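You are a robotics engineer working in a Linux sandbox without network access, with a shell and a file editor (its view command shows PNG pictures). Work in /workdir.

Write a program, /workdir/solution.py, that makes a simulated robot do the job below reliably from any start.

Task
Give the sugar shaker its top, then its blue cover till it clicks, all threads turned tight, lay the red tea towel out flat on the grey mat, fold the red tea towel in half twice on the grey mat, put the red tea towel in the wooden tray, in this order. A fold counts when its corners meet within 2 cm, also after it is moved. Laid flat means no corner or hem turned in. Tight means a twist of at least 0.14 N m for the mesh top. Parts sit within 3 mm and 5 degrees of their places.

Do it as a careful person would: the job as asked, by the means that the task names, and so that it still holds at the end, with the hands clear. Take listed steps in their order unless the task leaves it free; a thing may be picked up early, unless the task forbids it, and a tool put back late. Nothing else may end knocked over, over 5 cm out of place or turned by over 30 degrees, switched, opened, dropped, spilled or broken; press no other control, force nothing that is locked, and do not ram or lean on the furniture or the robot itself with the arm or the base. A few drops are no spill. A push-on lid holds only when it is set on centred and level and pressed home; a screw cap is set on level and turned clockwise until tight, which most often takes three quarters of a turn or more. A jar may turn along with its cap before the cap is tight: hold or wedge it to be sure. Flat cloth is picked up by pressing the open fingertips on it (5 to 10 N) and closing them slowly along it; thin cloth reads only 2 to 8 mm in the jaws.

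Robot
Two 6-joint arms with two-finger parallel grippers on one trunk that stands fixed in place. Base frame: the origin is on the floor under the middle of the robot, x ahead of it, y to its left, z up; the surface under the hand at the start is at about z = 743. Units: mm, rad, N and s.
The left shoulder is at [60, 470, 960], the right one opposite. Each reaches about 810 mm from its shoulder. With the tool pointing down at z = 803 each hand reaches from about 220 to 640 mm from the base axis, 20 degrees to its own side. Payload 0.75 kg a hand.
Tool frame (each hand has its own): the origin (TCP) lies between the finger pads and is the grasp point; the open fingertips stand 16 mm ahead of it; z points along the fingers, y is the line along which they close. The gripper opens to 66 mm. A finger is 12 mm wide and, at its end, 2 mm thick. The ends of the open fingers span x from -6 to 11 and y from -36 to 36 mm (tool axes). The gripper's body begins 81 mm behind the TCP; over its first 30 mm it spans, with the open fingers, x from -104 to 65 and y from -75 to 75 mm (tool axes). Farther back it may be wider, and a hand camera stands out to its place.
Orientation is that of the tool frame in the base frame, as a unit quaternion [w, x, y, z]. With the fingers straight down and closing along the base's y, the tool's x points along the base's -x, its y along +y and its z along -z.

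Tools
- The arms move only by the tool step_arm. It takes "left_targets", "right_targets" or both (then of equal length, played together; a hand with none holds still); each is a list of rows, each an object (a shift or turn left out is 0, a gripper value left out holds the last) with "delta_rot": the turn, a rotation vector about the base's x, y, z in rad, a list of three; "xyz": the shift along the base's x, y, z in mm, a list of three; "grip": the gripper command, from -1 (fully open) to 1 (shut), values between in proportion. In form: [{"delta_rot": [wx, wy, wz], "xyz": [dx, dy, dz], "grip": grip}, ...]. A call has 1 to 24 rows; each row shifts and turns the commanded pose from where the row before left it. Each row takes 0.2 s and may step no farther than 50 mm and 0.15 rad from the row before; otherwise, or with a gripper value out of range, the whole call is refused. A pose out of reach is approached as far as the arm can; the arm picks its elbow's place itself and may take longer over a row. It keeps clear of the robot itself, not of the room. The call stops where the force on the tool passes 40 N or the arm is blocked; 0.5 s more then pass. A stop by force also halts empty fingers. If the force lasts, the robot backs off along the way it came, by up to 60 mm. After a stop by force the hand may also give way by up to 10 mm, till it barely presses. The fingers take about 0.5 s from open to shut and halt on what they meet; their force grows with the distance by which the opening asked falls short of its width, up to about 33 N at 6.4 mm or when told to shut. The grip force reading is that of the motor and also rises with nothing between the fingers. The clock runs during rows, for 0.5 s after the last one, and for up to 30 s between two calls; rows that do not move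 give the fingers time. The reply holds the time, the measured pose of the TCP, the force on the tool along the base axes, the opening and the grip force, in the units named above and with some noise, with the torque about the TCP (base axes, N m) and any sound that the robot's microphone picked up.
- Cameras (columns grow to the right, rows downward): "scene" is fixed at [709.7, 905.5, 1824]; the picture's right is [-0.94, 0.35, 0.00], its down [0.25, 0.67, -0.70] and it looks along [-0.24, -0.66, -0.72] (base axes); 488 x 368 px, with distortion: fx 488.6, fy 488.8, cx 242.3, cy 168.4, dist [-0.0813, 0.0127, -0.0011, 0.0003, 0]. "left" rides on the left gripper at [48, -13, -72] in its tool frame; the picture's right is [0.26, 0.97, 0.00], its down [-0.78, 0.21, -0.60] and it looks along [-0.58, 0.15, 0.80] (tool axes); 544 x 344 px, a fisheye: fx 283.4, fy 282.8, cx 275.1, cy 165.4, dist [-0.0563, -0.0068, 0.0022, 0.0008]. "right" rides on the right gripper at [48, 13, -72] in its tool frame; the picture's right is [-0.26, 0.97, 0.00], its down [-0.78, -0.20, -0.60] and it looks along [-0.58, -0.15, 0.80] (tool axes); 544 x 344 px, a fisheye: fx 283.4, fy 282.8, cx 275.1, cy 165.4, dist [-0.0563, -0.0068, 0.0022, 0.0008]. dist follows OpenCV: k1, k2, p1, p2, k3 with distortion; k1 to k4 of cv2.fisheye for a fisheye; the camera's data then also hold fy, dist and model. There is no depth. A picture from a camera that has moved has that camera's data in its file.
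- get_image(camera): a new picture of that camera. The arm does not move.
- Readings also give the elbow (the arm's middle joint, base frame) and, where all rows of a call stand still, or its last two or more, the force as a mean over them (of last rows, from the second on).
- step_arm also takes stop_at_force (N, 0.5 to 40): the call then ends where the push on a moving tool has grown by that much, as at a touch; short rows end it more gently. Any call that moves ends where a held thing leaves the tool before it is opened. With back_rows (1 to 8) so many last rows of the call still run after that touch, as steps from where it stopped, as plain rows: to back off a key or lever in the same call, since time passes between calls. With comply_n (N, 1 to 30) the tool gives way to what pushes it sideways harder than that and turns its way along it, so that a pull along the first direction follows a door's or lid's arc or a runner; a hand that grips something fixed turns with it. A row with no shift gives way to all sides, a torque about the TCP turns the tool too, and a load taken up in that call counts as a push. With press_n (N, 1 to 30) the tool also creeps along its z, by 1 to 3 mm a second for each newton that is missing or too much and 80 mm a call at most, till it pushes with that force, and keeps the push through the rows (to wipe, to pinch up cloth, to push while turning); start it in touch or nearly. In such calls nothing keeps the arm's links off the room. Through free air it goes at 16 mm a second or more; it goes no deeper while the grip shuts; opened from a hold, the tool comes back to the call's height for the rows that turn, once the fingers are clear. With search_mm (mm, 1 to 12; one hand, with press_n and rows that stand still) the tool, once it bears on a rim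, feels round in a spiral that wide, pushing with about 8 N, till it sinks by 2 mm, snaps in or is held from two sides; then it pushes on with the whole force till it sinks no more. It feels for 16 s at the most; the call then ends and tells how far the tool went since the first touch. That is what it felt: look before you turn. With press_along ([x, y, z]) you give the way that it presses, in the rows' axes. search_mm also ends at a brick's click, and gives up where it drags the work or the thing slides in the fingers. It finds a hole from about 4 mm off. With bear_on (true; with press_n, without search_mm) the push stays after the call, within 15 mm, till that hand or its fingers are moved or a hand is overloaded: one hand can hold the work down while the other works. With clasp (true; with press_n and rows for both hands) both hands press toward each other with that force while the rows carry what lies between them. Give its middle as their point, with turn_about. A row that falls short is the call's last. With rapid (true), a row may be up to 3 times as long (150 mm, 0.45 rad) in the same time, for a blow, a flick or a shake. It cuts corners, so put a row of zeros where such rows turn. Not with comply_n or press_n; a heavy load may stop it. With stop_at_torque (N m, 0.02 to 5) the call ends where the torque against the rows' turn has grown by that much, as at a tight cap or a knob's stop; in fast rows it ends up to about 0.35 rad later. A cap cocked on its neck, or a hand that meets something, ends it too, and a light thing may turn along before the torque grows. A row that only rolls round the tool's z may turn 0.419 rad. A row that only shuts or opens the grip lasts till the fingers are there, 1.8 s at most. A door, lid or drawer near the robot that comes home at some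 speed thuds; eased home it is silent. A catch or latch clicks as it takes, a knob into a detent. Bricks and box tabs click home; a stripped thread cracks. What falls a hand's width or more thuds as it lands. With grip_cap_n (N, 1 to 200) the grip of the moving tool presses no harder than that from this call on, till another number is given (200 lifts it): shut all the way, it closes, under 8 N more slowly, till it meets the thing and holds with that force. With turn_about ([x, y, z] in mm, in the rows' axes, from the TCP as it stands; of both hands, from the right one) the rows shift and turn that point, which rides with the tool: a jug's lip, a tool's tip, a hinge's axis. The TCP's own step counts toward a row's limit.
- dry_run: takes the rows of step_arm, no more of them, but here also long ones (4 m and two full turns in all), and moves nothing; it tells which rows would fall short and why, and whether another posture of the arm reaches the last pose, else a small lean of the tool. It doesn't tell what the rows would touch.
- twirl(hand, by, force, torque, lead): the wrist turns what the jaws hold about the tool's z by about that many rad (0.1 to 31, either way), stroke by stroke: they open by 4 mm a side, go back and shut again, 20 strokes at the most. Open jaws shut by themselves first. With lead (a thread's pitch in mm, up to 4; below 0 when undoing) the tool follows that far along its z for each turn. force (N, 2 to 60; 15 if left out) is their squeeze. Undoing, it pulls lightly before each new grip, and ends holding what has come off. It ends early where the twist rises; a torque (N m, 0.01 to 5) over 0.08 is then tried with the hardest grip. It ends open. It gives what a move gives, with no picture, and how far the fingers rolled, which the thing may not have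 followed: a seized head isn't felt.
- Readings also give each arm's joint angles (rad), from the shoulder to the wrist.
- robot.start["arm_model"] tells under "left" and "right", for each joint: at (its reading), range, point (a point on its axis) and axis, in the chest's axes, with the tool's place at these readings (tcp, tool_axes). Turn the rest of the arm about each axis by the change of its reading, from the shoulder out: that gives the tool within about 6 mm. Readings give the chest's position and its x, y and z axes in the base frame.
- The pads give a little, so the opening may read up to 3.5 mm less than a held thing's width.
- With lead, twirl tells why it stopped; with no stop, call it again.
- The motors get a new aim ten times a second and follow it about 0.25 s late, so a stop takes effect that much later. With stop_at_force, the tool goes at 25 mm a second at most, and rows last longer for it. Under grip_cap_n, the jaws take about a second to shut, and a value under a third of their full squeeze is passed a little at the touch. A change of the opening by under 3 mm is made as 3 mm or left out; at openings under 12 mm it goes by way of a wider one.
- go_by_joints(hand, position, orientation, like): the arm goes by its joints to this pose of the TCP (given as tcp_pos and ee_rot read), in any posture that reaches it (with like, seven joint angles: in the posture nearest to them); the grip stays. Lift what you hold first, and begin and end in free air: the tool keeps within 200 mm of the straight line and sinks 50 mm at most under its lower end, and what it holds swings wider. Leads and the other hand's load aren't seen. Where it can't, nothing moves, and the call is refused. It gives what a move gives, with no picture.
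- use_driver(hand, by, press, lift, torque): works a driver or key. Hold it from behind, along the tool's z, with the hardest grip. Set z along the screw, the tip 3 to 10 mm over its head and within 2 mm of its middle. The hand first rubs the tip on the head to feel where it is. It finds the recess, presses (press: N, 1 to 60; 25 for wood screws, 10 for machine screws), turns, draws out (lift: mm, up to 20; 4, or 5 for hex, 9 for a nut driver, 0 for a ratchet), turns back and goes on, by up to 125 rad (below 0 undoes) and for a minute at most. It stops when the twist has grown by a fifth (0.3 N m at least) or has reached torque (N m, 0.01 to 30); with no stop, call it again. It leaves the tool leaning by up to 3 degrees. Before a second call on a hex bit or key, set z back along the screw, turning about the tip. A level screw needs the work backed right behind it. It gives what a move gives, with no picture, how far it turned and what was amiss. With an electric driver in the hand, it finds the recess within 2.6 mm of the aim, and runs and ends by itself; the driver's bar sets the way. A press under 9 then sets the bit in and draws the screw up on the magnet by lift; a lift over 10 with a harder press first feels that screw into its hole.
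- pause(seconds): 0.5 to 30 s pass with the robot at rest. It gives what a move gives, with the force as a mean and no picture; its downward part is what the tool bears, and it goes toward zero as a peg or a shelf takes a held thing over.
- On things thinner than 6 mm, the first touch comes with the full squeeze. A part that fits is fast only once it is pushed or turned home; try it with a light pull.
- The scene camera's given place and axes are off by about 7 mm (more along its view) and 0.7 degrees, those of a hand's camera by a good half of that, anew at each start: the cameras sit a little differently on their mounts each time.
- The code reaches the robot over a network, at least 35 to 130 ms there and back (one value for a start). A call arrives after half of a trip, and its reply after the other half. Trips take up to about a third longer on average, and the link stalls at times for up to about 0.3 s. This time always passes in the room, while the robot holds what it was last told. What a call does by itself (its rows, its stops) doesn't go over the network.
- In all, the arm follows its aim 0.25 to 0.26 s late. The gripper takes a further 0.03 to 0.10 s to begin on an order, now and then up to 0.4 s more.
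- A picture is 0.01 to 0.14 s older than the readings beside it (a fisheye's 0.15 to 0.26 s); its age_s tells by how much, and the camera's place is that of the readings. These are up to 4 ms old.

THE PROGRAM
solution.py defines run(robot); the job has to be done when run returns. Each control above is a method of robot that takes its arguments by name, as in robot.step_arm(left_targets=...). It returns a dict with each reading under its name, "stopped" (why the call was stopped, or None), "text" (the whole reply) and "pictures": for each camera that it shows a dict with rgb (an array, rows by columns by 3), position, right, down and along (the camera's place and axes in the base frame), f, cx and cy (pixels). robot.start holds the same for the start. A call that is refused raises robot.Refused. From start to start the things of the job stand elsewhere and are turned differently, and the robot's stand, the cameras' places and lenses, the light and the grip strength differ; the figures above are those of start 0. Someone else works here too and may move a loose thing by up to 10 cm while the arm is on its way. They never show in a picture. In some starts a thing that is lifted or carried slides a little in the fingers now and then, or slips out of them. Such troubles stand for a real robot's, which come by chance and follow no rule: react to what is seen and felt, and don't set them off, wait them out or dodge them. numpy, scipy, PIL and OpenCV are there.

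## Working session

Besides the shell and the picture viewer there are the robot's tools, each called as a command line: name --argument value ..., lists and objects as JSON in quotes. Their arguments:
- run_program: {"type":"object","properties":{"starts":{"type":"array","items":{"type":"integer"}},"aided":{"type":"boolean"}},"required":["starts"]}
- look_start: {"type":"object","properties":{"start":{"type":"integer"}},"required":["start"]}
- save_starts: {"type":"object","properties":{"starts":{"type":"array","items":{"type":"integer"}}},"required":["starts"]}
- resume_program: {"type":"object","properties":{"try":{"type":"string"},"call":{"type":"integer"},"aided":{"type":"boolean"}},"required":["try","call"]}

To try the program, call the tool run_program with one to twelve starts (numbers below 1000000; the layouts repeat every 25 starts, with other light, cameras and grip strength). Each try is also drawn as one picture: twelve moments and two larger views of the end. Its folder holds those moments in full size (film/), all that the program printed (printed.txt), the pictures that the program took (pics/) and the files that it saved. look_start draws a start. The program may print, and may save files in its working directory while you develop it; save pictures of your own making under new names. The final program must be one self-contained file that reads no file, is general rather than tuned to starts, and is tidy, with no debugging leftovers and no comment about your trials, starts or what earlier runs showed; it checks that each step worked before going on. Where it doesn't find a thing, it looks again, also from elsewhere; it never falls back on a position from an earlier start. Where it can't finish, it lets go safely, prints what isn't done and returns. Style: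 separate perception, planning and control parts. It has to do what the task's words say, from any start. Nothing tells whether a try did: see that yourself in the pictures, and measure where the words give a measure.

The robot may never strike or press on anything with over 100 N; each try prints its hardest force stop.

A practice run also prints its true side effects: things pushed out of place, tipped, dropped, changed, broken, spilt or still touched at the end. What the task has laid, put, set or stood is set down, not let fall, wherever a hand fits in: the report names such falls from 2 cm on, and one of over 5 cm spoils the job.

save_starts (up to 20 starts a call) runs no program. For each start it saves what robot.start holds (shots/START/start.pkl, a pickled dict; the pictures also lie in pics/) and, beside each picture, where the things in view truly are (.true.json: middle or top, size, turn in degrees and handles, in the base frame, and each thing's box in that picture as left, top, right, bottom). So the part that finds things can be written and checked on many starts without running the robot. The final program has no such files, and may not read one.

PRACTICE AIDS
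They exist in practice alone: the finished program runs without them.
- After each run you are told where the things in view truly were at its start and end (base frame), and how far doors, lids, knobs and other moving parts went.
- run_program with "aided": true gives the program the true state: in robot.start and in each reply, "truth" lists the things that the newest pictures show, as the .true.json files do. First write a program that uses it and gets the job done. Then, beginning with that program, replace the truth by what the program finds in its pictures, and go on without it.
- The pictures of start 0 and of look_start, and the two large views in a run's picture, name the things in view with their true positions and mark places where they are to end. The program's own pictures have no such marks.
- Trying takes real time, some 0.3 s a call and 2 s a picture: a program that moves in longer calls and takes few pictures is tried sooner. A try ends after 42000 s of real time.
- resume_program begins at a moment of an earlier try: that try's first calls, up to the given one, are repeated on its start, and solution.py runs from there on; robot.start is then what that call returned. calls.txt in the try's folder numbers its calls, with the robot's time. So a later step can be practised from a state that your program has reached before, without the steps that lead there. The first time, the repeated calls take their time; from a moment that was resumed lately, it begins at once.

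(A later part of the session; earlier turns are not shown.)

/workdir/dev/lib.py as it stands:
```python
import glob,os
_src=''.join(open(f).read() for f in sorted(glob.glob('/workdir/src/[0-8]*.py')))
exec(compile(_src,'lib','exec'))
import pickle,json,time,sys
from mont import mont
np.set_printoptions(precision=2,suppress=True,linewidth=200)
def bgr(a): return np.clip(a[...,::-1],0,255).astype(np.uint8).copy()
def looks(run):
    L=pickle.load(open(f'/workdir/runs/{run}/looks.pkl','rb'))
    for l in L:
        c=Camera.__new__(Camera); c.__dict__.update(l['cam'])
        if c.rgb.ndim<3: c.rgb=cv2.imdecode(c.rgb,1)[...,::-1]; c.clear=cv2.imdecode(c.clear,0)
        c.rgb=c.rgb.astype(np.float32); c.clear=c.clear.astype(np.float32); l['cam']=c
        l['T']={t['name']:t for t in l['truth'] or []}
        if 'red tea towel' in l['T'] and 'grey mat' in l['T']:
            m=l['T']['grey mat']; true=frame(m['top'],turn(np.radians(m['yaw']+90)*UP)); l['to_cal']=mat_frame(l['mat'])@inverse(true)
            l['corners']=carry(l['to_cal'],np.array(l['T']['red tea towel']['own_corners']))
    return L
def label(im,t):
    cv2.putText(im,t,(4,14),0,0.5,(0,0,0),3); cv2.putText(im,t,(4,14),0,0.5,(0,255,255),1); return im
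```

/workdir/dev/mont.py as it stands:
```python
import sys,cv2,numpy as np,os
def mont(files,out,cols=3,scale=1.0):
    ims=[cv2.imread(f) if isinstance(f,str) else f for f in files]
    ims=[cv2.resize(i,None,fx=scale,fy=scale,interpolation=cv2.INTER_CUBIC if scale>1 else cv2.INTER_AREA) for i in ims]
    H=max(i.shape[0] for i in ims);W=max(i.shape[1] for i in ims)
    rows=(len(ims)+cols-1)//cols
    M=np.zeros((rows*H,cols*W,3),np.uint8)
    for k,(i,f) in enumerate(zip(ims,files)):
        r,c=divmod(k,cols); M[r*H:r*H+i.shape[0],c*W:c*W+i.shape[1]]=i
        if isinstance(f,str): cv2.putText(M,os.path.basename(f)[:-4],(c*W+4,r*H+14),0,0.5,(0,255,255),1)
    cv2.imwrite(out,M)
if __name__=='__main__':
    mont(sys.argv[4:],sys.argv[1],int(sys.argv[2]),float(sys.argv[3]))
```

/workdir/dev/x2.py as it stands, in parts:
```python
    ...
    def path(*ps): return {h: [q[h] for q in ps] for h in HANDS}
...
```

View /workdir/runs/070_start1012/film.png

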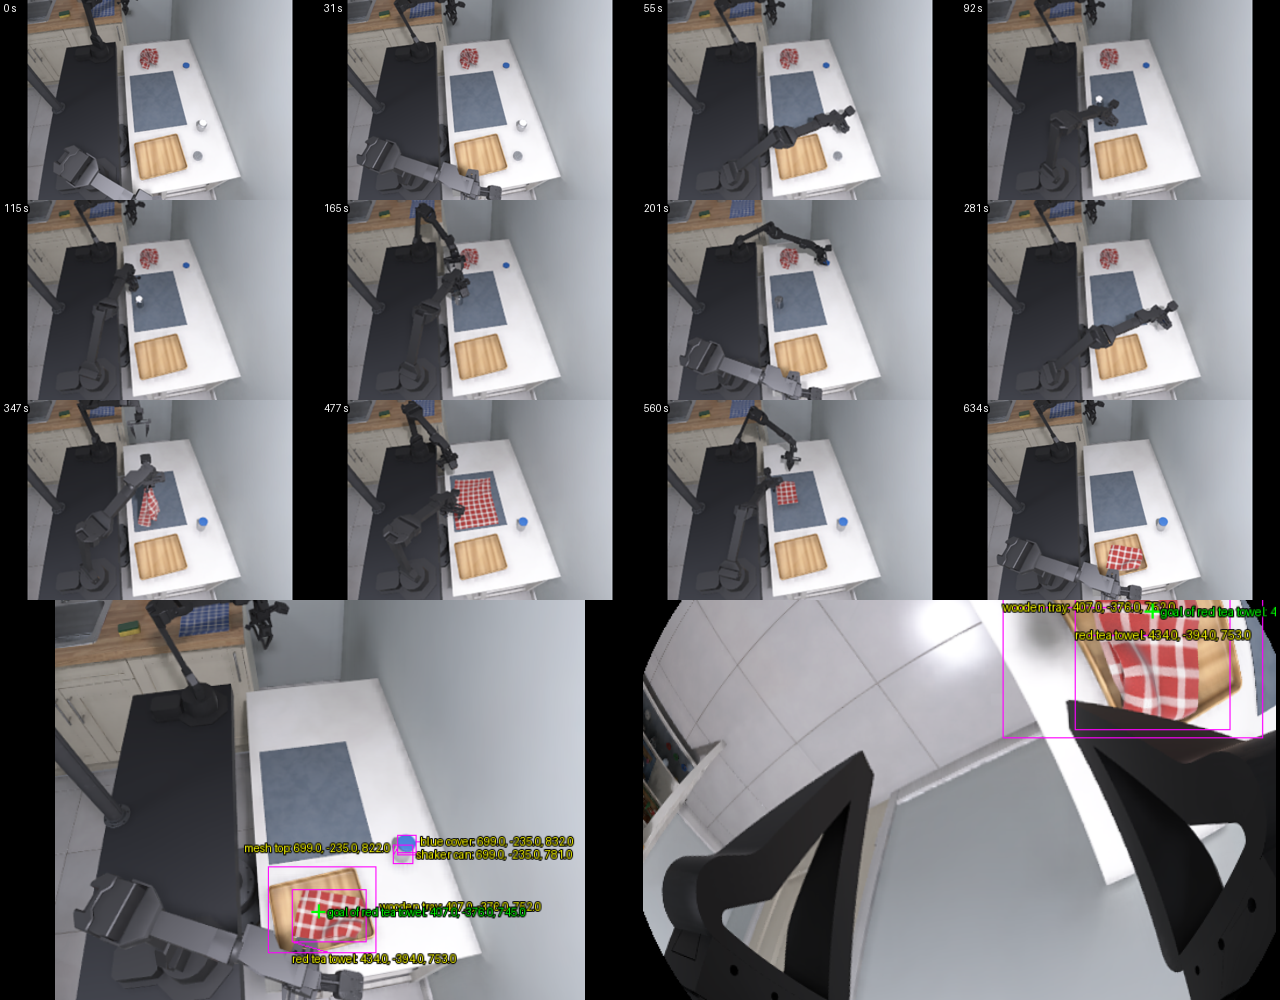

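```bash
cd /workdir/dev && cat > rp.py <<'E'
# rp.py cols scale run:from:to ...   raw pictures of a run (indices into the sorted list)
from lib import *
ims=[]
for a in sys.argv[3:]:
    run,i,j=a.split(':'); fs=sorted(glob.glob(f'/workdir/runs/{run}/pics/*.png'),key=lambda f:int(os.path.basename(f).split('_')[0]))
    num=lambda f:int(os.path.basename(f).split('_')[0])
    sel=fs[int(i):(int(j) if j else None)] if i.startswith('-') else [f for f in fs if int(i)<=num(f)<=int(j)]
    for f in sel: ims.append(label(cv2.resize(cv2.imread(f),(544,344)),run[-4:]+' '+os.path.basename(f)))
mont(ims,'/workdir/view/a.png',int(sys.argv[1]),float(sys.argv[2]))
E
python3 rp.py 4 0.7 070_start1012:-12:-8 070_start1012:-4: 070_start1006:-12:-8 070_start1006:-4:
```

```text
(no output)
```

View /workdir/view/a.png

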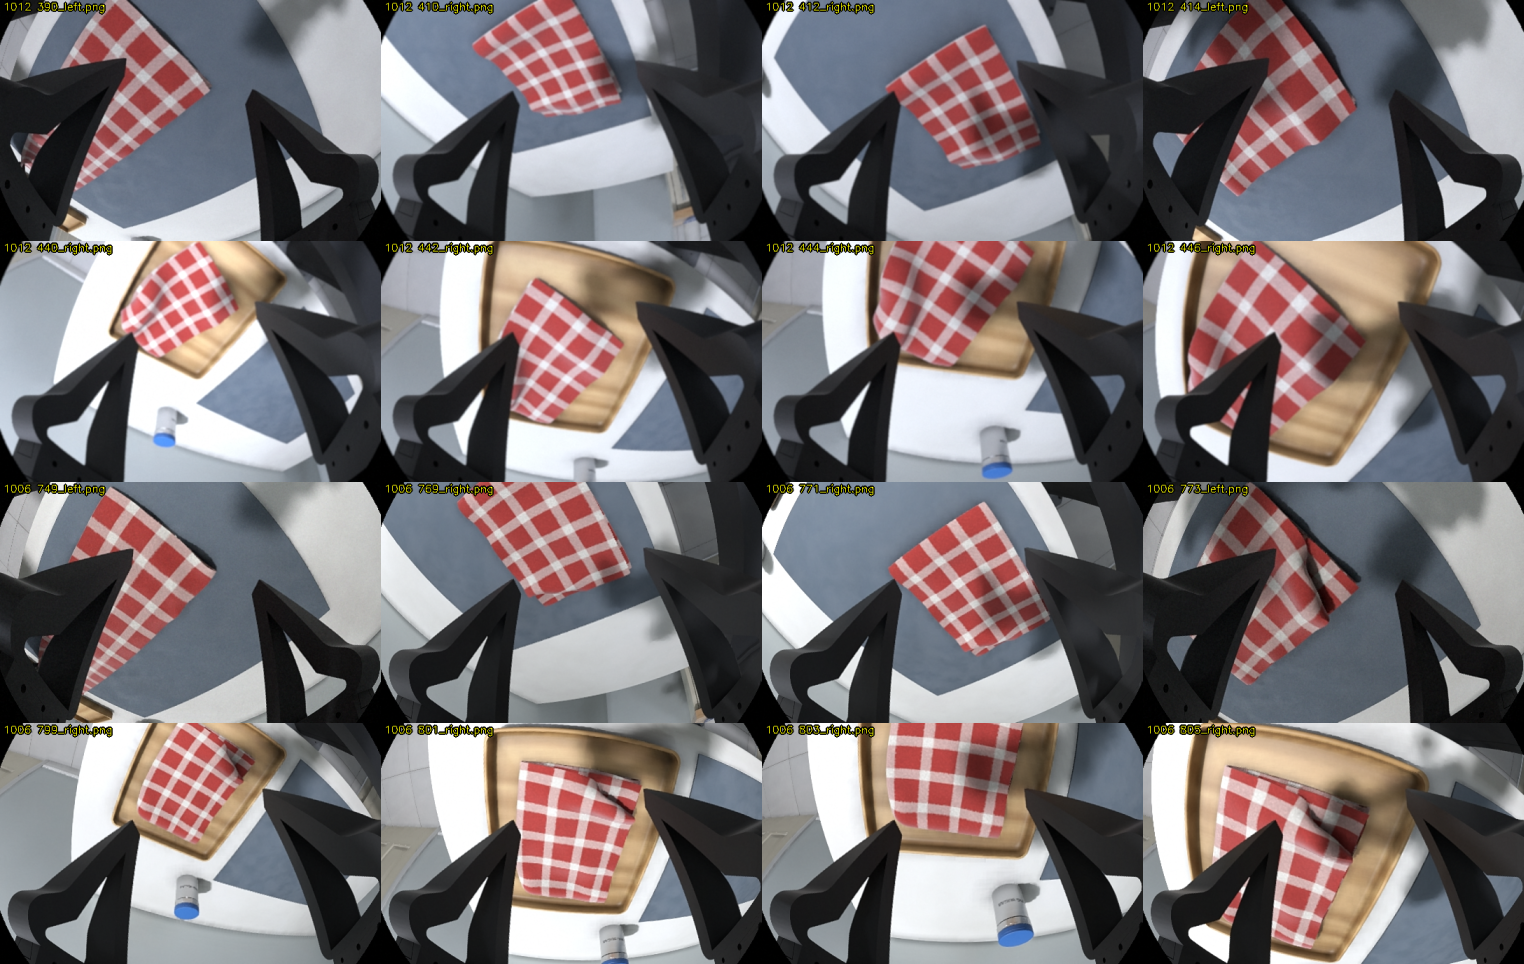

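```bash
cd /workdir && wc -l src/*.py && cat src/00_head.py src/10_camera.py src/20_cloth_vision.py
```

```text
   162 src/00_head.py
   298 src/10_camera.py
   195 src/20_cloth_vision.py
   135 src/30_part_vision.py
   241 src/50_control.py
   108 src/60_setup.py
   389 src/65_shaker.py
    94 src/68_cloth.py
   375 src/70_spread.py
   203 src/74_fold.py
    21 src/90_run.py
  2221 total
"""Assemble the sugar shaker, then spread, fold and put away the red tea towel."""
import collections
import contextlib
import copy
import itertools
import re

import cv2
import numpy as np
from scipy.optimize import least_squares
from scipy.spatial.transform import Rotation

HANDS = ("left", "right")
SIDE = {"left": 1.0, "right": -1.0}
AHEAD, LEFT, UP = np.eye(3)

# Sizes of the things and heights of the surfaces, in mm.
TABLE_Z = 740.0
MAT_Z = 743.0
MAT_SIZE = np.array([350.0, 480.0])
TABLE_AREA = (220.0, 860.0, -720.0, 700.0)
TOWEL_SIZE = np.array([280.0, 410.0])
PLAID_PERIOD = 39.0
TRAY_SIZE = np.array([280.0, 220.0])
TRAY_FLOOR_Z = 745.0
TRAY_RIM_Z = 765.0

# The hand, in the tool's frame: the point between the fingertips, one finger from its inner face outward,
# and balls (centre and radius) that enclose the whole.
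TIP = np.array([3.0, 0.0, 15.0])
FINGER_HULL = np.array([[-3, -1, 15], [10, -1, 15], [10, 3, 15], [-3, 3, 15], [-10, -1, -60], [22, -1, -55],
                        [24, 14, -25], [28, 26, -45], [30, 29, -70], [-10, -1, -80]], float)
HAND_BALLS = np.array([[0, 25, -5, 28], [0, -25, -5, 28], [0, 35, -45, 38], [0, -35, -45, 38], [0, 45, -95, 48],
                       [0, -45, -95, 48], [-75, 0, -105, 52], [50, 0, -85, 42], [0, 0, -150, 60]], float)


class Failure(Exception):
    """A step could not be finished."""


# ======================================================================================
# Geometry
# ======================================================================================

def turn(vector):
    return cv2.Rodrigues(np.asarray(vector, float))[0]


def turn_vector(matrix):
    return Rotation.from_matrix(matrix).as_rotvec()


def unit(vector):
    vector = np.asarray(vector, float)
    return vector / np.maximum(np.linalg.norm(vector, axis=-1, keepdims=True), 1e-9)


def length(vector):
    return np.linalg.norm(vector, axis=-1)


def heading(vector):
    return float(np.arctan2(vector[1], vector[0]))


def level_direction(angle):
    return np.array([np.cos(angle), np.sin(angle), 0.0])


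def wrap(angle):
    return (angle + np.pi) % (2 * np.pi) - np.pi


def at_height(point, z):
    return np.array([point[0], point[1], z], float)


def frame(position, axes=np.eye(3)):
    pose = np.eye(4)
    pose[:3, :3] = axes
    pose[:3, 3] = position
    return pose


def inverse(pose):
    return frame(-pose[:3, :3].T @ pose[:3, 3], pose[:3, :3].T)


def carry(pose, points):
    return np.asarray(points, float) @ pose[:3, :3].T + pose[:3, 3]


def shifted(pose, shift):
    return frame(pose[:3, 3] + shift, pose[:3, :3])


def blend(start, end, share):
    axes = turn(share * turn_vector(end[:3, :3] @ start[:3, :3].T)) @ start[:3, :3]
    return frame(start[:3, 3] + share * (end[:3, 3] - start[:3, 3]), axes)


def pose_gap(start, end):
    """Distance and angle between two poses."""
    return length(end[:3, 3] - start[:3, 3]), length(turn_vector(end[:3, :3] @ start[:3, :3].T))


def tool_pose(position, azimuth, lean=0.0, roll=0.0):
    """The fingers point down, lean toward the azimuth and close across it."""
    axes = turn(azimuth * UP) @ turn([0, -lean, 0]) @ np.diag([-1.0, 1.0, -1.0]) @ turn(roll * UP)
    return frame(position, axes)


def tip_pose(tip, axes):
    """The pose with these axes that puts the fingertips at a point."""
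    return frame(np.asarray(tip, float) - axes[:3, :3] @ TIP, axes[:3, :3])


def other(hand):
    return HANDS[1 - HANDS.index(hand)]


class Chain:
    """Kinematics of one arm."""

    JOINTS = [0, 1, 3, 4, 5, 6]
    STRAIGHTEST_ELBOW = 0.45

    def __init__(self, model, chest):
        self.home = np.array(model["at"])[self.JOINTS]
        self.points = np.array(model["point"])[self.JOINTS] + chest
        self.axes = unit(np.array(model["axis"])[self.JOINTS])
        self.limits = np.array(model["range"])[self.JOINTS].T
        self.limits[0, 2] = self.STRAIGHTEST_ELBOW
        tool_axes = Rotation.from_matrix(np.array(model["tool_axes"]).T).as_matrix()
        self.tool = frame(np.array(model["tcp"]) + chest, tool_axes)
        self.shoulder = self.points[1]

    def links(self, joints):
        """The tool's pose and, for each joint, its axis and a point on it."""
        pose, axes, points = np.eye(4), [], []
        for axis, point, angle in zip(self.axes, self.points, joints - self.home):
            axes.append(pose[:3, :3] @ axis)
            points.append(carry(pose, point))
            rotation = turn(axis * angle)
            pose = pose @ frame(point - rotation @ point, rotation)
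        return pose @ self.tool, np.array(axes), np.array(points)

    def pose(self, joints):
        return self.links(joints)[0]

    def solve(self, goal, joints):
        """Joint angles near the given ones that reach the goal, and the miss in mm."""
        for _ in range(40):
            pose, axes, points = self.links(joints)
            error = np.r_[goal[:3, 3] - pose[:3, 3], 200 * turn_vector(goal[:3, :3] @ pose[:3, :3].T)]
            if length(error) < 0.05:
                break
            jacobian = np.hstack([np.cross(axes, pose[:3, 3] - points), 200 * axes])
            step = np.linalg.solve(jacobian @ jacobian.T + 25 * np.eye(6), jacobian @ error)
            joints = np.clip(joints + step * min(1.0, 0.4 / np.abs(step).max()), *self.limits)
        return joints, length(error)


# ======================================================================================
# Perception: cameras and pictures
# ======================================================================================

class Camera:
    """One picture together with the lens and the place it was taken from."""

    def __init__(self, picture):
        self.rgb = np.asarray(picture["rgb"], np.float32)
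        axes = np.array([picture["right"], picture["down"], picture["along"]]).T
        self.pose = frame(picture["position"], Rotation.from_matrix(axes).as_matrix())
        self.focal = np.array([picture["f"], picture.get("fy", picture["f"])])
        self.centre = np.array([picture["cx"], picture["cy"]])
        self.dist = np.array(picture.get("dist", np.zeros(5)), float)
        self.fisheye = picture.get("model") == "fisheye"
        self.clear = np.ones(self.rgb.shape[:2], np.float32)

    @property
    def position(self):
        return self.pose[:3, 3]

    def placed(self, pose):
        camera = copy.copy(self)
        camera.pose = pose
        return camera

    def _fisheye_gain(self, angle):
        square, k = np.minimum(angle * angle, 2.6), self.dist
        return 1 + square * (k[0] + square * (k[1] + square * (k[2] + square * k[3])))

    def _radial_terms(self, xy):
        x, y, k = xy[..., 0], xy[..., 1], self.dist
        square = np.minimum(x * x + y * y, 2.0)
        gain = 1 + square * (k[0] + square * (k[1] + square * k[4]))
        skew = np.stack([2 * k[2] * x * y + k[3] * (square + 2 * x * x),
                         k[2] * (square + 2 * y * y) + 2 * k[3] * x * y], -1)
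        return gain[..., None], skew

    def project(self, points):
        local = (np.asarray(points, float) - self.position) @ self.pose[:3, :3]
        if self.fisheye:
            radius = np.hypot(local[..., 0], local[..., 1]) + 1e-9
            angle = np.arctan2(radius, local[..., 2])
            xy = local[..., :2] * (angle * self._fisheye_gain(angle) / radius)[..., None]
        else:
            xy = local[..., :2] / np.maximum(local[..., 2:], 1.0)
            gain, skew = self._radial_terms(xy)
            xy = xy * gain + skew
        return xy * self.focal + self.centre

    def rays(self, pixels):
        bent = (np.asarray(pixels, float) - self.centre) / self.focal
        if self.fisheye:
            radius = angle = length(bent) + 1e-9
            for _ in range(6):
                angle = radius / self._fisheye_gain(angle)
            local = np.concatenate([bent * (np.sin(angle) / radius)[..., None], np.cos(angle)[..., None]], -1)
        else:
            xy = bent
            for _ in range(6):
                gain, skew = self._radial_terms(xy)
                xy = (bent - skew) / gain
            local = unit(np.concatenate([xy, np.ones_like(xy[..., :1])], -1))
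        return local @ self.pose[:3, :3].T

    def on_plane(self, pixels, z):
        rays = self.rays(pixels)
        return self.position + rays * ((z - self.position[2]) / np.minimum(rays[..., 2], -1e-3))[..., None]

    def sees(self, pixels):
        """Whether these pixels lie in the picture and are not hidden by the robot."""
        return sample(self.clear, pixels) > 0.99

    def mask(self, points):
        """Marks what the hull of these points hides."""
        pixels = np.clip(self.project(points), -3000, 3000).astype(np.int32)
        self.clear = cv2.fillPoly(self.clear.copy(), [cv2.convexHull(pixels)], 0.0)

    def mask_fingers(self, tool, opening):
        """Marks the lens's dark rim and the fingers of the tool that carries this camera."""
        self.clear = cv2.circle(np.zeros_like(self.clear), tuple(self.centre.astype(int).tolist()),
                                int(0.95 * self.focal[0]), 1.0, -1)
        edges = np.vstack([np.linspace(a, b, 5) for a, b in itertools.combinations(FINGER_HULL, 2)])
        for side in (1, -1):
            self.mask(carry(tool, (edges + [0, opening / 2, 0]) * [1, side, 1]))

    def mask_balls(self, centres, radii):
        for centre, radius in zip(centres, radii):
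            sight = unit(centre - self.position)
            if sight @ self.pose[:3, 2] > 0.2:
                across = radius * unit(np.cross(sight, [0.01, 0.02, 1.0]))
                self.mask([centre + turn(sight * angle) @ across for angle in np.arange(0, 6.2, 0.52)])


def disc(radius):
    return cv2.getStructuringElement(cv2.MORPH_ELLIPSE, (2 * int(radius) + 1,) * 2)


def sample(image, pixels):
    """Interpolated values of an image at pixels of any array shape; 0 outside of it."""
    pixels = np.asarray(pixels, np.float32)
    flat = np.clip(pixels.reshape(-1, 2), -9, 9999)
    padded = np.vstack([flat, np.zeros((-len(flat) % 512 or (0 if len(flat) else 512), 2), np.float32)])
    values = cv2.remap(image, padded.reshape(-1, 512, 2), None, cv2.INTER_LINEAR)
    return values.reshape(len(padded), -1)[:len(flat)].reshape(pixels.shape[:-1] + image.shape[2:])


class Grid:
    """A level raster over the table: rows run along x, columns along y."""

    def __init__(self, area, step):
        self.origin, self.step = np.array([area[0], area[2]]), step
        self.xy = np.stack(np.meshgrid(np.arange(area[0], area[1], step), np.arange(area[2], area[3], step),
                                       indexing="ij"), -1)

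    def cell(self, points):
        """Column and row of points."""
        return ((np.asarray(points)[..., :2] - self.origin) / self.step)[..., ::-1]

    def place(self, cells):
        return np.asarray(cells, float)[..., ::-1] * self.step + self.origin

    def view(self, camera, z):
        """The picture as seen from above on the plane at height z, and where it is valid."""
        pixels = camera.project(np.dstack([self.xy, np.full(self.xy.shape[:2], z)]))
        return sample(camera.rgb, pixels), camera.sees(pixels)


def table_white(camera):
    """The colour in which this picture shows the bare table."""
    colours, valid = Grid(TABLE_AREA, 8.0).view(camera, TABLE_Z)
    colours = colours[valid]
    if len(colours) < 20:
        return np.full(3, 200.0)
    level = colours.min(1)
    return np.maximum(np.median(colours[level >= np.percentile(level, 80)], axis=0), 30.0)


def peak_offsets(scores):
    """For each row, the interpolated index of its highest score, and that score."""
    rows = np.arange(len(scores))
    best = np.clip(scores.argmax(1), 1, scores.shape[1] - 2)
    before, peak, after = scores[rows, best - 1], scores[rows, best], scores[rows, best + 1]
    return best + np.clip(0.5 * (before - after) / np.minimum(before - 2 * peak + after, -1e-6), -0.5, 0.5), peak


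def picture_normals(camera, points, tangents, outward):
    """Pixels of outline points and the outline's outward normals in the picture."""
    pixels = camera.project(points)
    along = camera.project(points + tangents) - pixels
    normals = unit(np.stack([-along[:, 1], along[:, 0]], 1))
    return pixels, normals * np.sign(np.sum((camera.project(points + outward) - pixels) * normals, 1))[:, None]


# ======================================================================================
# Perception: the mat, and calibration on its edges
# ======================================================================================

def best_rectangle(grid, inside, outside, size, rim, angles):
    """The rectangle that best covers one score map and is rimmed by another: x, y, angle, score."""
    reach = int((np.hypot(*size) / 2 + rim) / grid.step) + 1
    local = np.mgrid[-reach:reach + 1, -reach:reach + 1].transpose(1, 2, 0) * grid.step
    best = (0.0, 0.0, 0.0, -np.inf)
    for angle in angles:
        beyond = (np.abs(local @ turn(angle * UP)[:2, :2]) - size / 2).max(2)
        score = 0.0
        for values, kernel in ((inside, beyond < 0), (outside, (beyond > 0) & (beyond < rim))):
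            score = score + cv2.filter2D(values.astype(np.float32), -1, (kernel / kernel.sum()).astype(np.float32),
                                         borderType=cv2.BORDER_CONSTANT) / 2
        cell = np.unravel_index(score.argmax(), score.shape)
        if score[cell] > best[3]:
            best = (*grid.xy[cell], angle, score[cell])
    return best


def find_mat(cameras):
    """Rough x, y and angle of the mat, or None."""
    grid = Grid(TABLE_AREA, 5.0)
    grey_blue, bright = np.zeros((2,) + grid.xy.shape[:2])
    for camera in cameras:
        colours, valid = grid.view(camera, MAT_Z)
        colours = colours / table_white(camera)
        level = colours.mean(2)
        grey_blue += valid & (level > 0.22) & (level < 0.72) & (colours[..., 2] > 1.04 * colours[..., 0])
        bright += valid & (level > 0.72) & (colours[..., 2] > 0.85 * colours[..., 0])
    contrast = np.clip(grey_blue - bright, -1, 1)
    *mat, score = best_rectangle(grid, contrast, -contrast, MAT_SIZE, 20.0, np.radians(np.arange(-30, 31, 3)))
    return np.array(mat) if score > 0.4 else None


def mat_frame(mat):
    return frame(at_height(mat, MAT_Z), turn(mat[2] * UP))


def mat_edges(camera, mat, reach):
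    """Points on the mat's edge in its own frame, where the picture shows them, and the normals there."""
    points, outward = [], []
    for axis, sign in itertools.product((0, 1), (-1, 1)):
        for place in np.arange(8 - MAT_SIZE[1 - axis] / 2, MAT_SIZE[1 - axis] / 2 - 7, 12.0):
            outward.append(sign * np.eye(3)[axis])
< truncated lines 377-402 >
..., 0, 0])):
            for count in (0.7, 1.7, 2.7):
                points.append((np.array(end) + count * np.array(along)) * [1, side, 1])
                tangents.append(unit(along) * [1, side, 1])
                outward.append(np.array(out) * [1, side, 1])
    points = np.array(points)
    pixels, normals = picture_normals(camera, points, np.array(tangents), np.array(outward))
    steps = np.arange(-reach - 1, reach + 1.1, 0.5)
    grey = sample(cv2.GaussianBlur(camera.rgb.mean(2), (0, 0), 0.7), pixels[:, None] + normals[:, None] * steps[:, None])
    index, rise = peak_offsets((grey[:, 4:] - grey[:, :-4]) * (grey[:, :-4] < 1.2 * grey.min() + 40))
    found = rise > 10
    return points[found], (pixels + normals * (0.5 * index - reach)[:, None])[found], normals[found]


class Calibration:
    """Offsets of the joint readings, errors of the camera mounts, and the place of the mat."""

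    JOINT_SPREAD = np.array([0.02, 0.02, 0.02, 0.04, 0.03, 0.06])
    HAND_SPREAD = np.array([4.0, 4.0, 4.0, 0.006, 0.006, 0.006])
    SCENE_SPREAD = np.array([8.0, 8.0, 12.0, 0.012, 0.012, 0.012])
    MAT_SPREAD = np.array([30.0, 30.0, 0.1])

    def __init__(self, chains, seats):
        self.chains, self.seats = chains, seats
        self.offsets = {hand: np.zeros(6) for hand in HANDS}
        self.mounts = {name: np.zeros(6) for name in HANDS + ("scene",)}
        self.mat = None

    def correction(self, hand, joints):
        """Takes poses that the readings give at these joint angles to the true ones."""
        chain = self.chains[hand]
        return chain.pose(joints + self.offsets[hand]) @ inverse(chain.pose(joints))

    def mount(self, name):
        return frame(self.mounts[name][:3], turn(self.mounts[name][3:]))

    def seat(self, hand):
        """The true pose of a hand's camera in its tool frame."""
        return self.seats[hand] @ self.mount(hand)

    def corrected(self, name, camera, joints):
        pose = camera.pose @ self.mount(name)
        return camera.placed(pose if name == "scene" else self.correction(name, joints) @ pose)

    def fit(self, shots):
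        """Adjusts everything to (name, camera, joints) shots; gives each one's count of agreeing mat points."""
        blocks = [self.offsets[hand] for hand in HANDS] + list(self.mounts.values()) + [self.mat]
        spread = np.concatenate([self.JOINT_SPREAD] * 2 + [self.HAND_SPREAD] * 2 + [self.SCENE_SPREAD, self.MAT_SPREAD])
        expected = np.r_[np.zeros(30), self.mat]
        scaled = (np.concatenate(blocks) - expected) / spread
        by_hand = [(name, camera) for name, camera, _ in shots if name in HANDS]

        def misses(values):
            for block, part in zip(blocks, np.split(expected + values * spread, np.arange(6, 31, 6))):
                block[:] = part
            to_mat = inverse(mat_frame(self.mat))
            cameras = [self.corrected(*shot) for shot in shots]
            cameras = [camera.placed(to_mat @ camera.pose) for camera in cameras]
            cameras += [camera.placed(self.seat(hand)) for hand, camera in by_hand]
            return [np.sum((camera.project(points) - pixels) * normals, 1)
                    for camera, (points, pixels, normals) in zip(cameras, edges)]

        for reach in (30, 14, 8, 4, 3):
            edges = [mat_edges(self.corrected(*shot), self.mat, reach) for shot in shots]
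            if reach < 30:
                edges += [finger_edges(camera.placed(self.seat(hand)), hand, reach) for hand, camera in by_hand]
            scale = max(reach / 8, 0.4)
            scaled = least_squares(lambda values: np.r_[np.concatenate(misses(values)) / scale, values], scaled,
                                   loss="soft_l1" if reach > 5 else "cauchy", max_nfev=6).x
            agreeing = [int(np.sum(np.abs(miss) < 1.0)) for miss in misses(scaled)]
        return agreeing[:len(shots)]


# ======================================================================================
# Perception: the towel
# ======================================================================================

def redness(camera):
    """How far each pixel's hue lies toward the towel's red; about 0 for the table, the mat and the wood."""
    red, green, blue = np.log(cv2.GaussianBlur(camera.rgb, (0, 0), 0.7) + 10.0).transpose(2, 0, 1)
    hue = red + blue - 2 * green
    plain = (np.abs(hue) < 0.09) & (green > np.log(80.0))
    hue = hue - (np.median(hue[plain]) if plain.any() else 0.0)
    return np.where((red > green + 0.05) & (red > np.log(45.0)), hue, 0.0).astype(np.float32)


Corner = collections.namedtuple("Corner", "tip inward bluntness")


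class ClothMap:
    """The towel's footprint; nearer cameras count far more."""

    STEP = 1.5

    def __init__(self, cameras, z=MAT_Z + 2):
        self.cameras, self.grid = cameras, Grid(TABLE_AREA, self.STEP)
        points = np.dstack([self.grid.xy, np.full(self.grid.xy.shape[:2], z)])
        votes = np.zeros(points.shape[:2])
        for camera in cameras:
            pixels, nearness = camera.project(points), (200 / length(points - camera.position)) ** 6
            valid, hue = camera.sees(pixels), sample(redness(camera), pixels)
            red = cv2.morphologyEx((hue > 0.1).astype(np.uint8), cv2.MORPH_OPEN, disc(1)) & valid
            cloth = cv2.morphologyEx(red, cv2.MORPH_CLOSE, disc(20))
            votes += cv2.erode(valid.astype(np.uint8), disc(3)) * nearness * (2.0 * cloth - 1)
        contours = cv2.findContours((votes > 0).astype(np.uint8), cv2.RETR_EXTERNAL, cv2.CHAIN_APPROX_NONE)[0]
        if not contours:
            raise Failure("the red towel is not in sight")
        contour = max(contours, key=cv2.contourArea)
        self.mask = cv2.drawContours(np.zeros(votes.shape, np.uint8), [contour], 0, 1, -1)
        beside_bare = cv2.dilate((votes < 0).astype(np.uint8), disc(2))[contour[:, 0, 1], contour[:, 0, 0]] > 0
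        self.outline = self.grid.place(contour[beside_bare, 0])
        self.share = self.mask.sum() * self.STEP ** 2 / TOWEL_SIZE.prod()
        self.depths = cv2.distanceTransform(self.mask, cv2.DIST_L2, 5) * self.STEP

    @property
    def centre(self):
        return self.grid.xy[self.mask > 0].mean(0)

    def depth(self, points):
        """How far inside the footprint these points lie."""
        return sample(self.depths, self.grid.cell(points))

    def dent(self, place, size):
        """How far the outline reaches into a rectangle at the most."""
        inside = np.abs((self.outline - place[:2, 3]) @ place[:2, :2])
        return np.min(size / 2 - inside, axis=1).max()

    def corner(self, near, inward, within=70.0):
        """The outline's tip near a point, the direction that halves it, and how much it lacks of a square corner."""
        close = self.outline[length(self.outline - near[:2]) < within]
        if len(close) < 20:
            raise Failure("a corner of the towel is not where it was expected")
        inward = unit(inward[:2])
        for _ in range(3):
            reach = close @ inward
            tip = close[reach < reach.min() + 2].mean(0)
            offsets = self.outline - tip
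            ring, side = np.abs(length(offsets) - 50) < 25, offsets @ [-inward[1], inward[0]]
            hems = [offsets[ring & (sign * side > 0)].astype(np.float32) for sign in (1, -1)]
            if min(map(len, hems)) < 10:
                break
            lines = np.array([cv2.fitLine(hem, cv2.DIST_HUBER, 0, 0.01, 0.01).reshape(2, 2) for hem in hems])
            inward = unit(np.sign(np.sum(lines[:, 0] * lines[:, 1], 1)) @ lines[:, 0] + 0.01 * inward)
        reach = close @ inward
        return Corner(tip, inward, np.ptp(close[reach < reach.min() + 6] @ [-inward[1], inward[0]]) / 2 - 6)

    def corners(self):
        """The four corners, by end (1 is far from the robot, -1 near) and by the hand on whose side they lie."""
        box = cv2.boxPoints(cv2.minAreaRect(self.grid.xy[self.mask > 0].astype(np.float32)))
        corners = {}
        for end, hand in itertools.product((1, -1), HANDS):
            index = np.argmax((box - box.mean(0)) @ [end / np.ptp(box[:, 0]), SIDE[hand] / np.ptp(box[:, 1])])
            sides = unit(box[[index - 1, index - 3]] - box[index])
            nearest = self.outline[np.argmin(length(self.outline - box[index]))]
            corners[end, hand] = self.corner(nearest, sides.sum(0), 70.0)
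        return corners


def fit_rectangle(corners, size):
    """The frame of the rectangle of this size that fits four corners best, and how far one lies off its place at the most."""
    tips = np.array([at_height(corner.tip, MAT_Z) for corner in corners.values()])
    ideal = np.array([[end * size[0] / 2, SIDE[hand] * size[1] / 2, 0.0] for end, hand in corners])
    place = frame(tips.mean(0), turn(np.arctan2(np.cross(ideal, tips)[:, 2].sum(), np.sum(ideal * tips)) * UP))
    return place, length(carry(place, ideal) - tips).max()


def side_lengths(corners):
    """Of four corners: the lengths of the two sides that lead away from the robot, and of the two others."""
    return (np.array([length(corners[1, hand].tip - corners[-1, hand].tip) for hand in HANDS]),
            np.array([length(corners[end, "left"].tip - corners[end, "right"].tip) for end in (1, -1)]))


def stripes_along(camera, start, end, inward):
    """The share of the pattern's contrast, in a band inside a hem, that stays the same along that hem."""
    shade, best = np.log(camera.rgb[..., 1] + 10), 0.0
    for slant in np.linspace(-12, 12, 7):
        line = np.linspace(start - slant * inward, end + slant * inward, 60)
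        band = line[:, None] + np.arange(8.0, 66.0, 2.0)[:, None] * inward
        pixels = camera.project(np.dstack([band, np.full(band.shape[:2], MAT_Z + 5)]))
        values, valid = sample(shade, pixels), camera.sees(pixels)
        if valid.mean() > 0.5:
            values = (values - values[valid].mean()) * valid
            best = max(best, np.var(values.mean(0)) / (np.var(values) + 1e-9) / valid.mean())
    return best


def plaid_phase(cloth, corner, z):
    """How far a crossing of the plaid's stripes lies from a corner's tip along both hems, and the stripes' directions."""
    camera = min(cloth.cameras, key=lambda camera: length(camera.position[:2] - corner.tip))
    depths, fits = np.mgrid[14.0:92.0, 14.0:92.0].reshape(2, -1).T, []
    angles = 2 * np.pi * depths / PLAID_PERIOD
    waves = np.c_[np.sin(angles), np.cos(angles), np.ones(len(depths))]
    for twist in np.radians(np.arange(-16, 17, 2)):
        axes = turn((heading(corner.inward) - np.pi / 4 + twist) * UP)[:, :2].T
        pixels = camera.project(at_height(corner.tip, z) + depths[None] @ axes)
        red, green, _ = np.log(sample(camera.rgb, pixels)[0] + 10).T
        weights = camera.sees(pixels)[0] * np.exp(-(length(depths - 42) / 42) ** 2)
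        terms = np.linalg.lstsq(waves * weights[:, None], (green - red) * weights, rcond=None)[0]
        misfit = length((waves @ terms - green + red) * weights) / (length(weights) + 1e-9)
        fits.append((misfit, np.arctan2(terms[:2], terms[2:4]) * PLAID_PERIOD / (2 * np.pi), axes[:, :2]))
    return min(fits, key=lambda fit: fit[0])[1:]


def stacked_tips(cloth, stack, z, top_phase):
    """The corners that show in a stack from above: the uppermost by its plaid, and those that stick out under it."""
    phase, axes = plaid_phase(cloth, stack, z)
    close = cloth.outline[length(cloth.outline - stack.tip) < 50]
    return np.array([stack.tip + ((phase - top_phase + 11) % PLAID_PERIOD - 11) @ axes]
                    + [close[np.argmin(close @ level_direction(heading(stack.inward) + side)[:2])] for side in (-0.4, 0, 0.4)])


def lowest_tip(camera, grip):
    """A guess at the lowest point of the towel that hangs from the grip and its width just above, or None."""
    step, across = 1.5, unit(np.cross(grip - camera.position, UP))
    drop, side = np.meshgrid(np.arange(0.0, grip[2] - MAT_Z, step), np.arange(-180.0, 180.0, step), indexing="ij")
    points = grip + side[..., None] * across - drop[..., None] * UP
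    pixels = camera.project(points)
    valid = camera.sees(pixels)
    red = cv2.morphologyEx((valid & (sample(redness(camera), pixels) > 0.1)).astype(np.uint8), cv2.MORPH_OPEN,
                           np.ones((3, 1), np.uint8))
    _, labels, stats, _ = cv2.connectedComponentsWithStats(cv2.morphologyEx(red, cv2.MORPH_CLOSE, disc(5)))
    towel = (labels > 0) & (stats[labels, cv2.CC_STAT_AREA] > 400)
    if not towel.any():
        return None
    rows, columns = np.nonzero(towel)
    row, column = rows.max(), int(np.median(columns[rows >= rows.max() - 1]))
    if row + 5 > len(valid) or not valid[row:row + 5, max(column - 4, 0):column + 5].all():
        return None
    _, parts = cv2.connectedComponents(towel[max(row - 17, 0):row + 1].astype(np.uint8))
    own = parts[-1][towel[row]][0]
    return points[row, column], step * np.sum(parts[0] == own)


def meeting_point(eyes, guesses):
    """The point nearest to the lines of sight from the eyes through the guesses, as low as the lowest line passes."""
    eyes, guesses = np.array(eyes), np.array(guesses)
    rays, distances = unit(guesses - eyes), length(guesses - eyes)
    weights = (np.eye(3) - 0.999 * rays[:, :, None] * rays[:, None]) / distances[:, None, None] ** 2
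    point = np.linalg.solve(weights.sum(0), np.einsum("nij,nj->i", weights, guesses))
    return at_height(point, np.min(eyes[:, 2] + rays[:, 2] * length(point - eyes)))


def sheet_heading(headings, widths):
    """The heading of an upright sheet that looks this wide along these headings."""
    candidates = np.radians(np.arange(0.0, 180.0, 3.0))
    shown = np.abs(np.sin(np.array(headings) - candidates[:, None]))
    return candidates[np.argmax(shown @ widths / length(shown))]


# ======================================================================================
# Perception: the tray
# ======================================================================================

def spot_tray(cameras, step):
    """The frame of the middle of the tray's floor, with x along its length, or None."""
    grid = Grid(TABLE_AREA, step)
    votes = np.zeros(grid.xy.shape[:2])
    for camera in cameras:
        colours, valid = grid.view(camera, TRAY_RIM_Z)
        red, green, blue = np.log((colours + 5) / table_white(camera)).transpose(2, 0, 1)
        wood = (green - blue > 0.15) & (red - green > 0.05) & (red - green < 1.5 * (green - blue)) & (red > -1.5)
        red_cloth = ((red + blue - 2 * green > 0.2) & (red - green > 0.3)).astype(np.uint8)
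        covered = cv2.morphologyEx(cv2.morphologyEx(red_cloth, cv2.MORPH_OPEN, disc(1)), cv2.MORPH_CLOSE, disc(13 / step))
        votes += valid * np.where(covered, 0.3, 2.0 * wood - 1)
    votes = np.clip(votes, -1, 1)
    x, y, angle, score = best_rectangle(grid, votes, -votes, TRAY_SIZE, 15.0, np.radians(np.arange(-44, 45, 2)))
    return frame([x, y, TRAY_FLOOR_Z], turn(angle * UP)) if score > 0.4 else None
```

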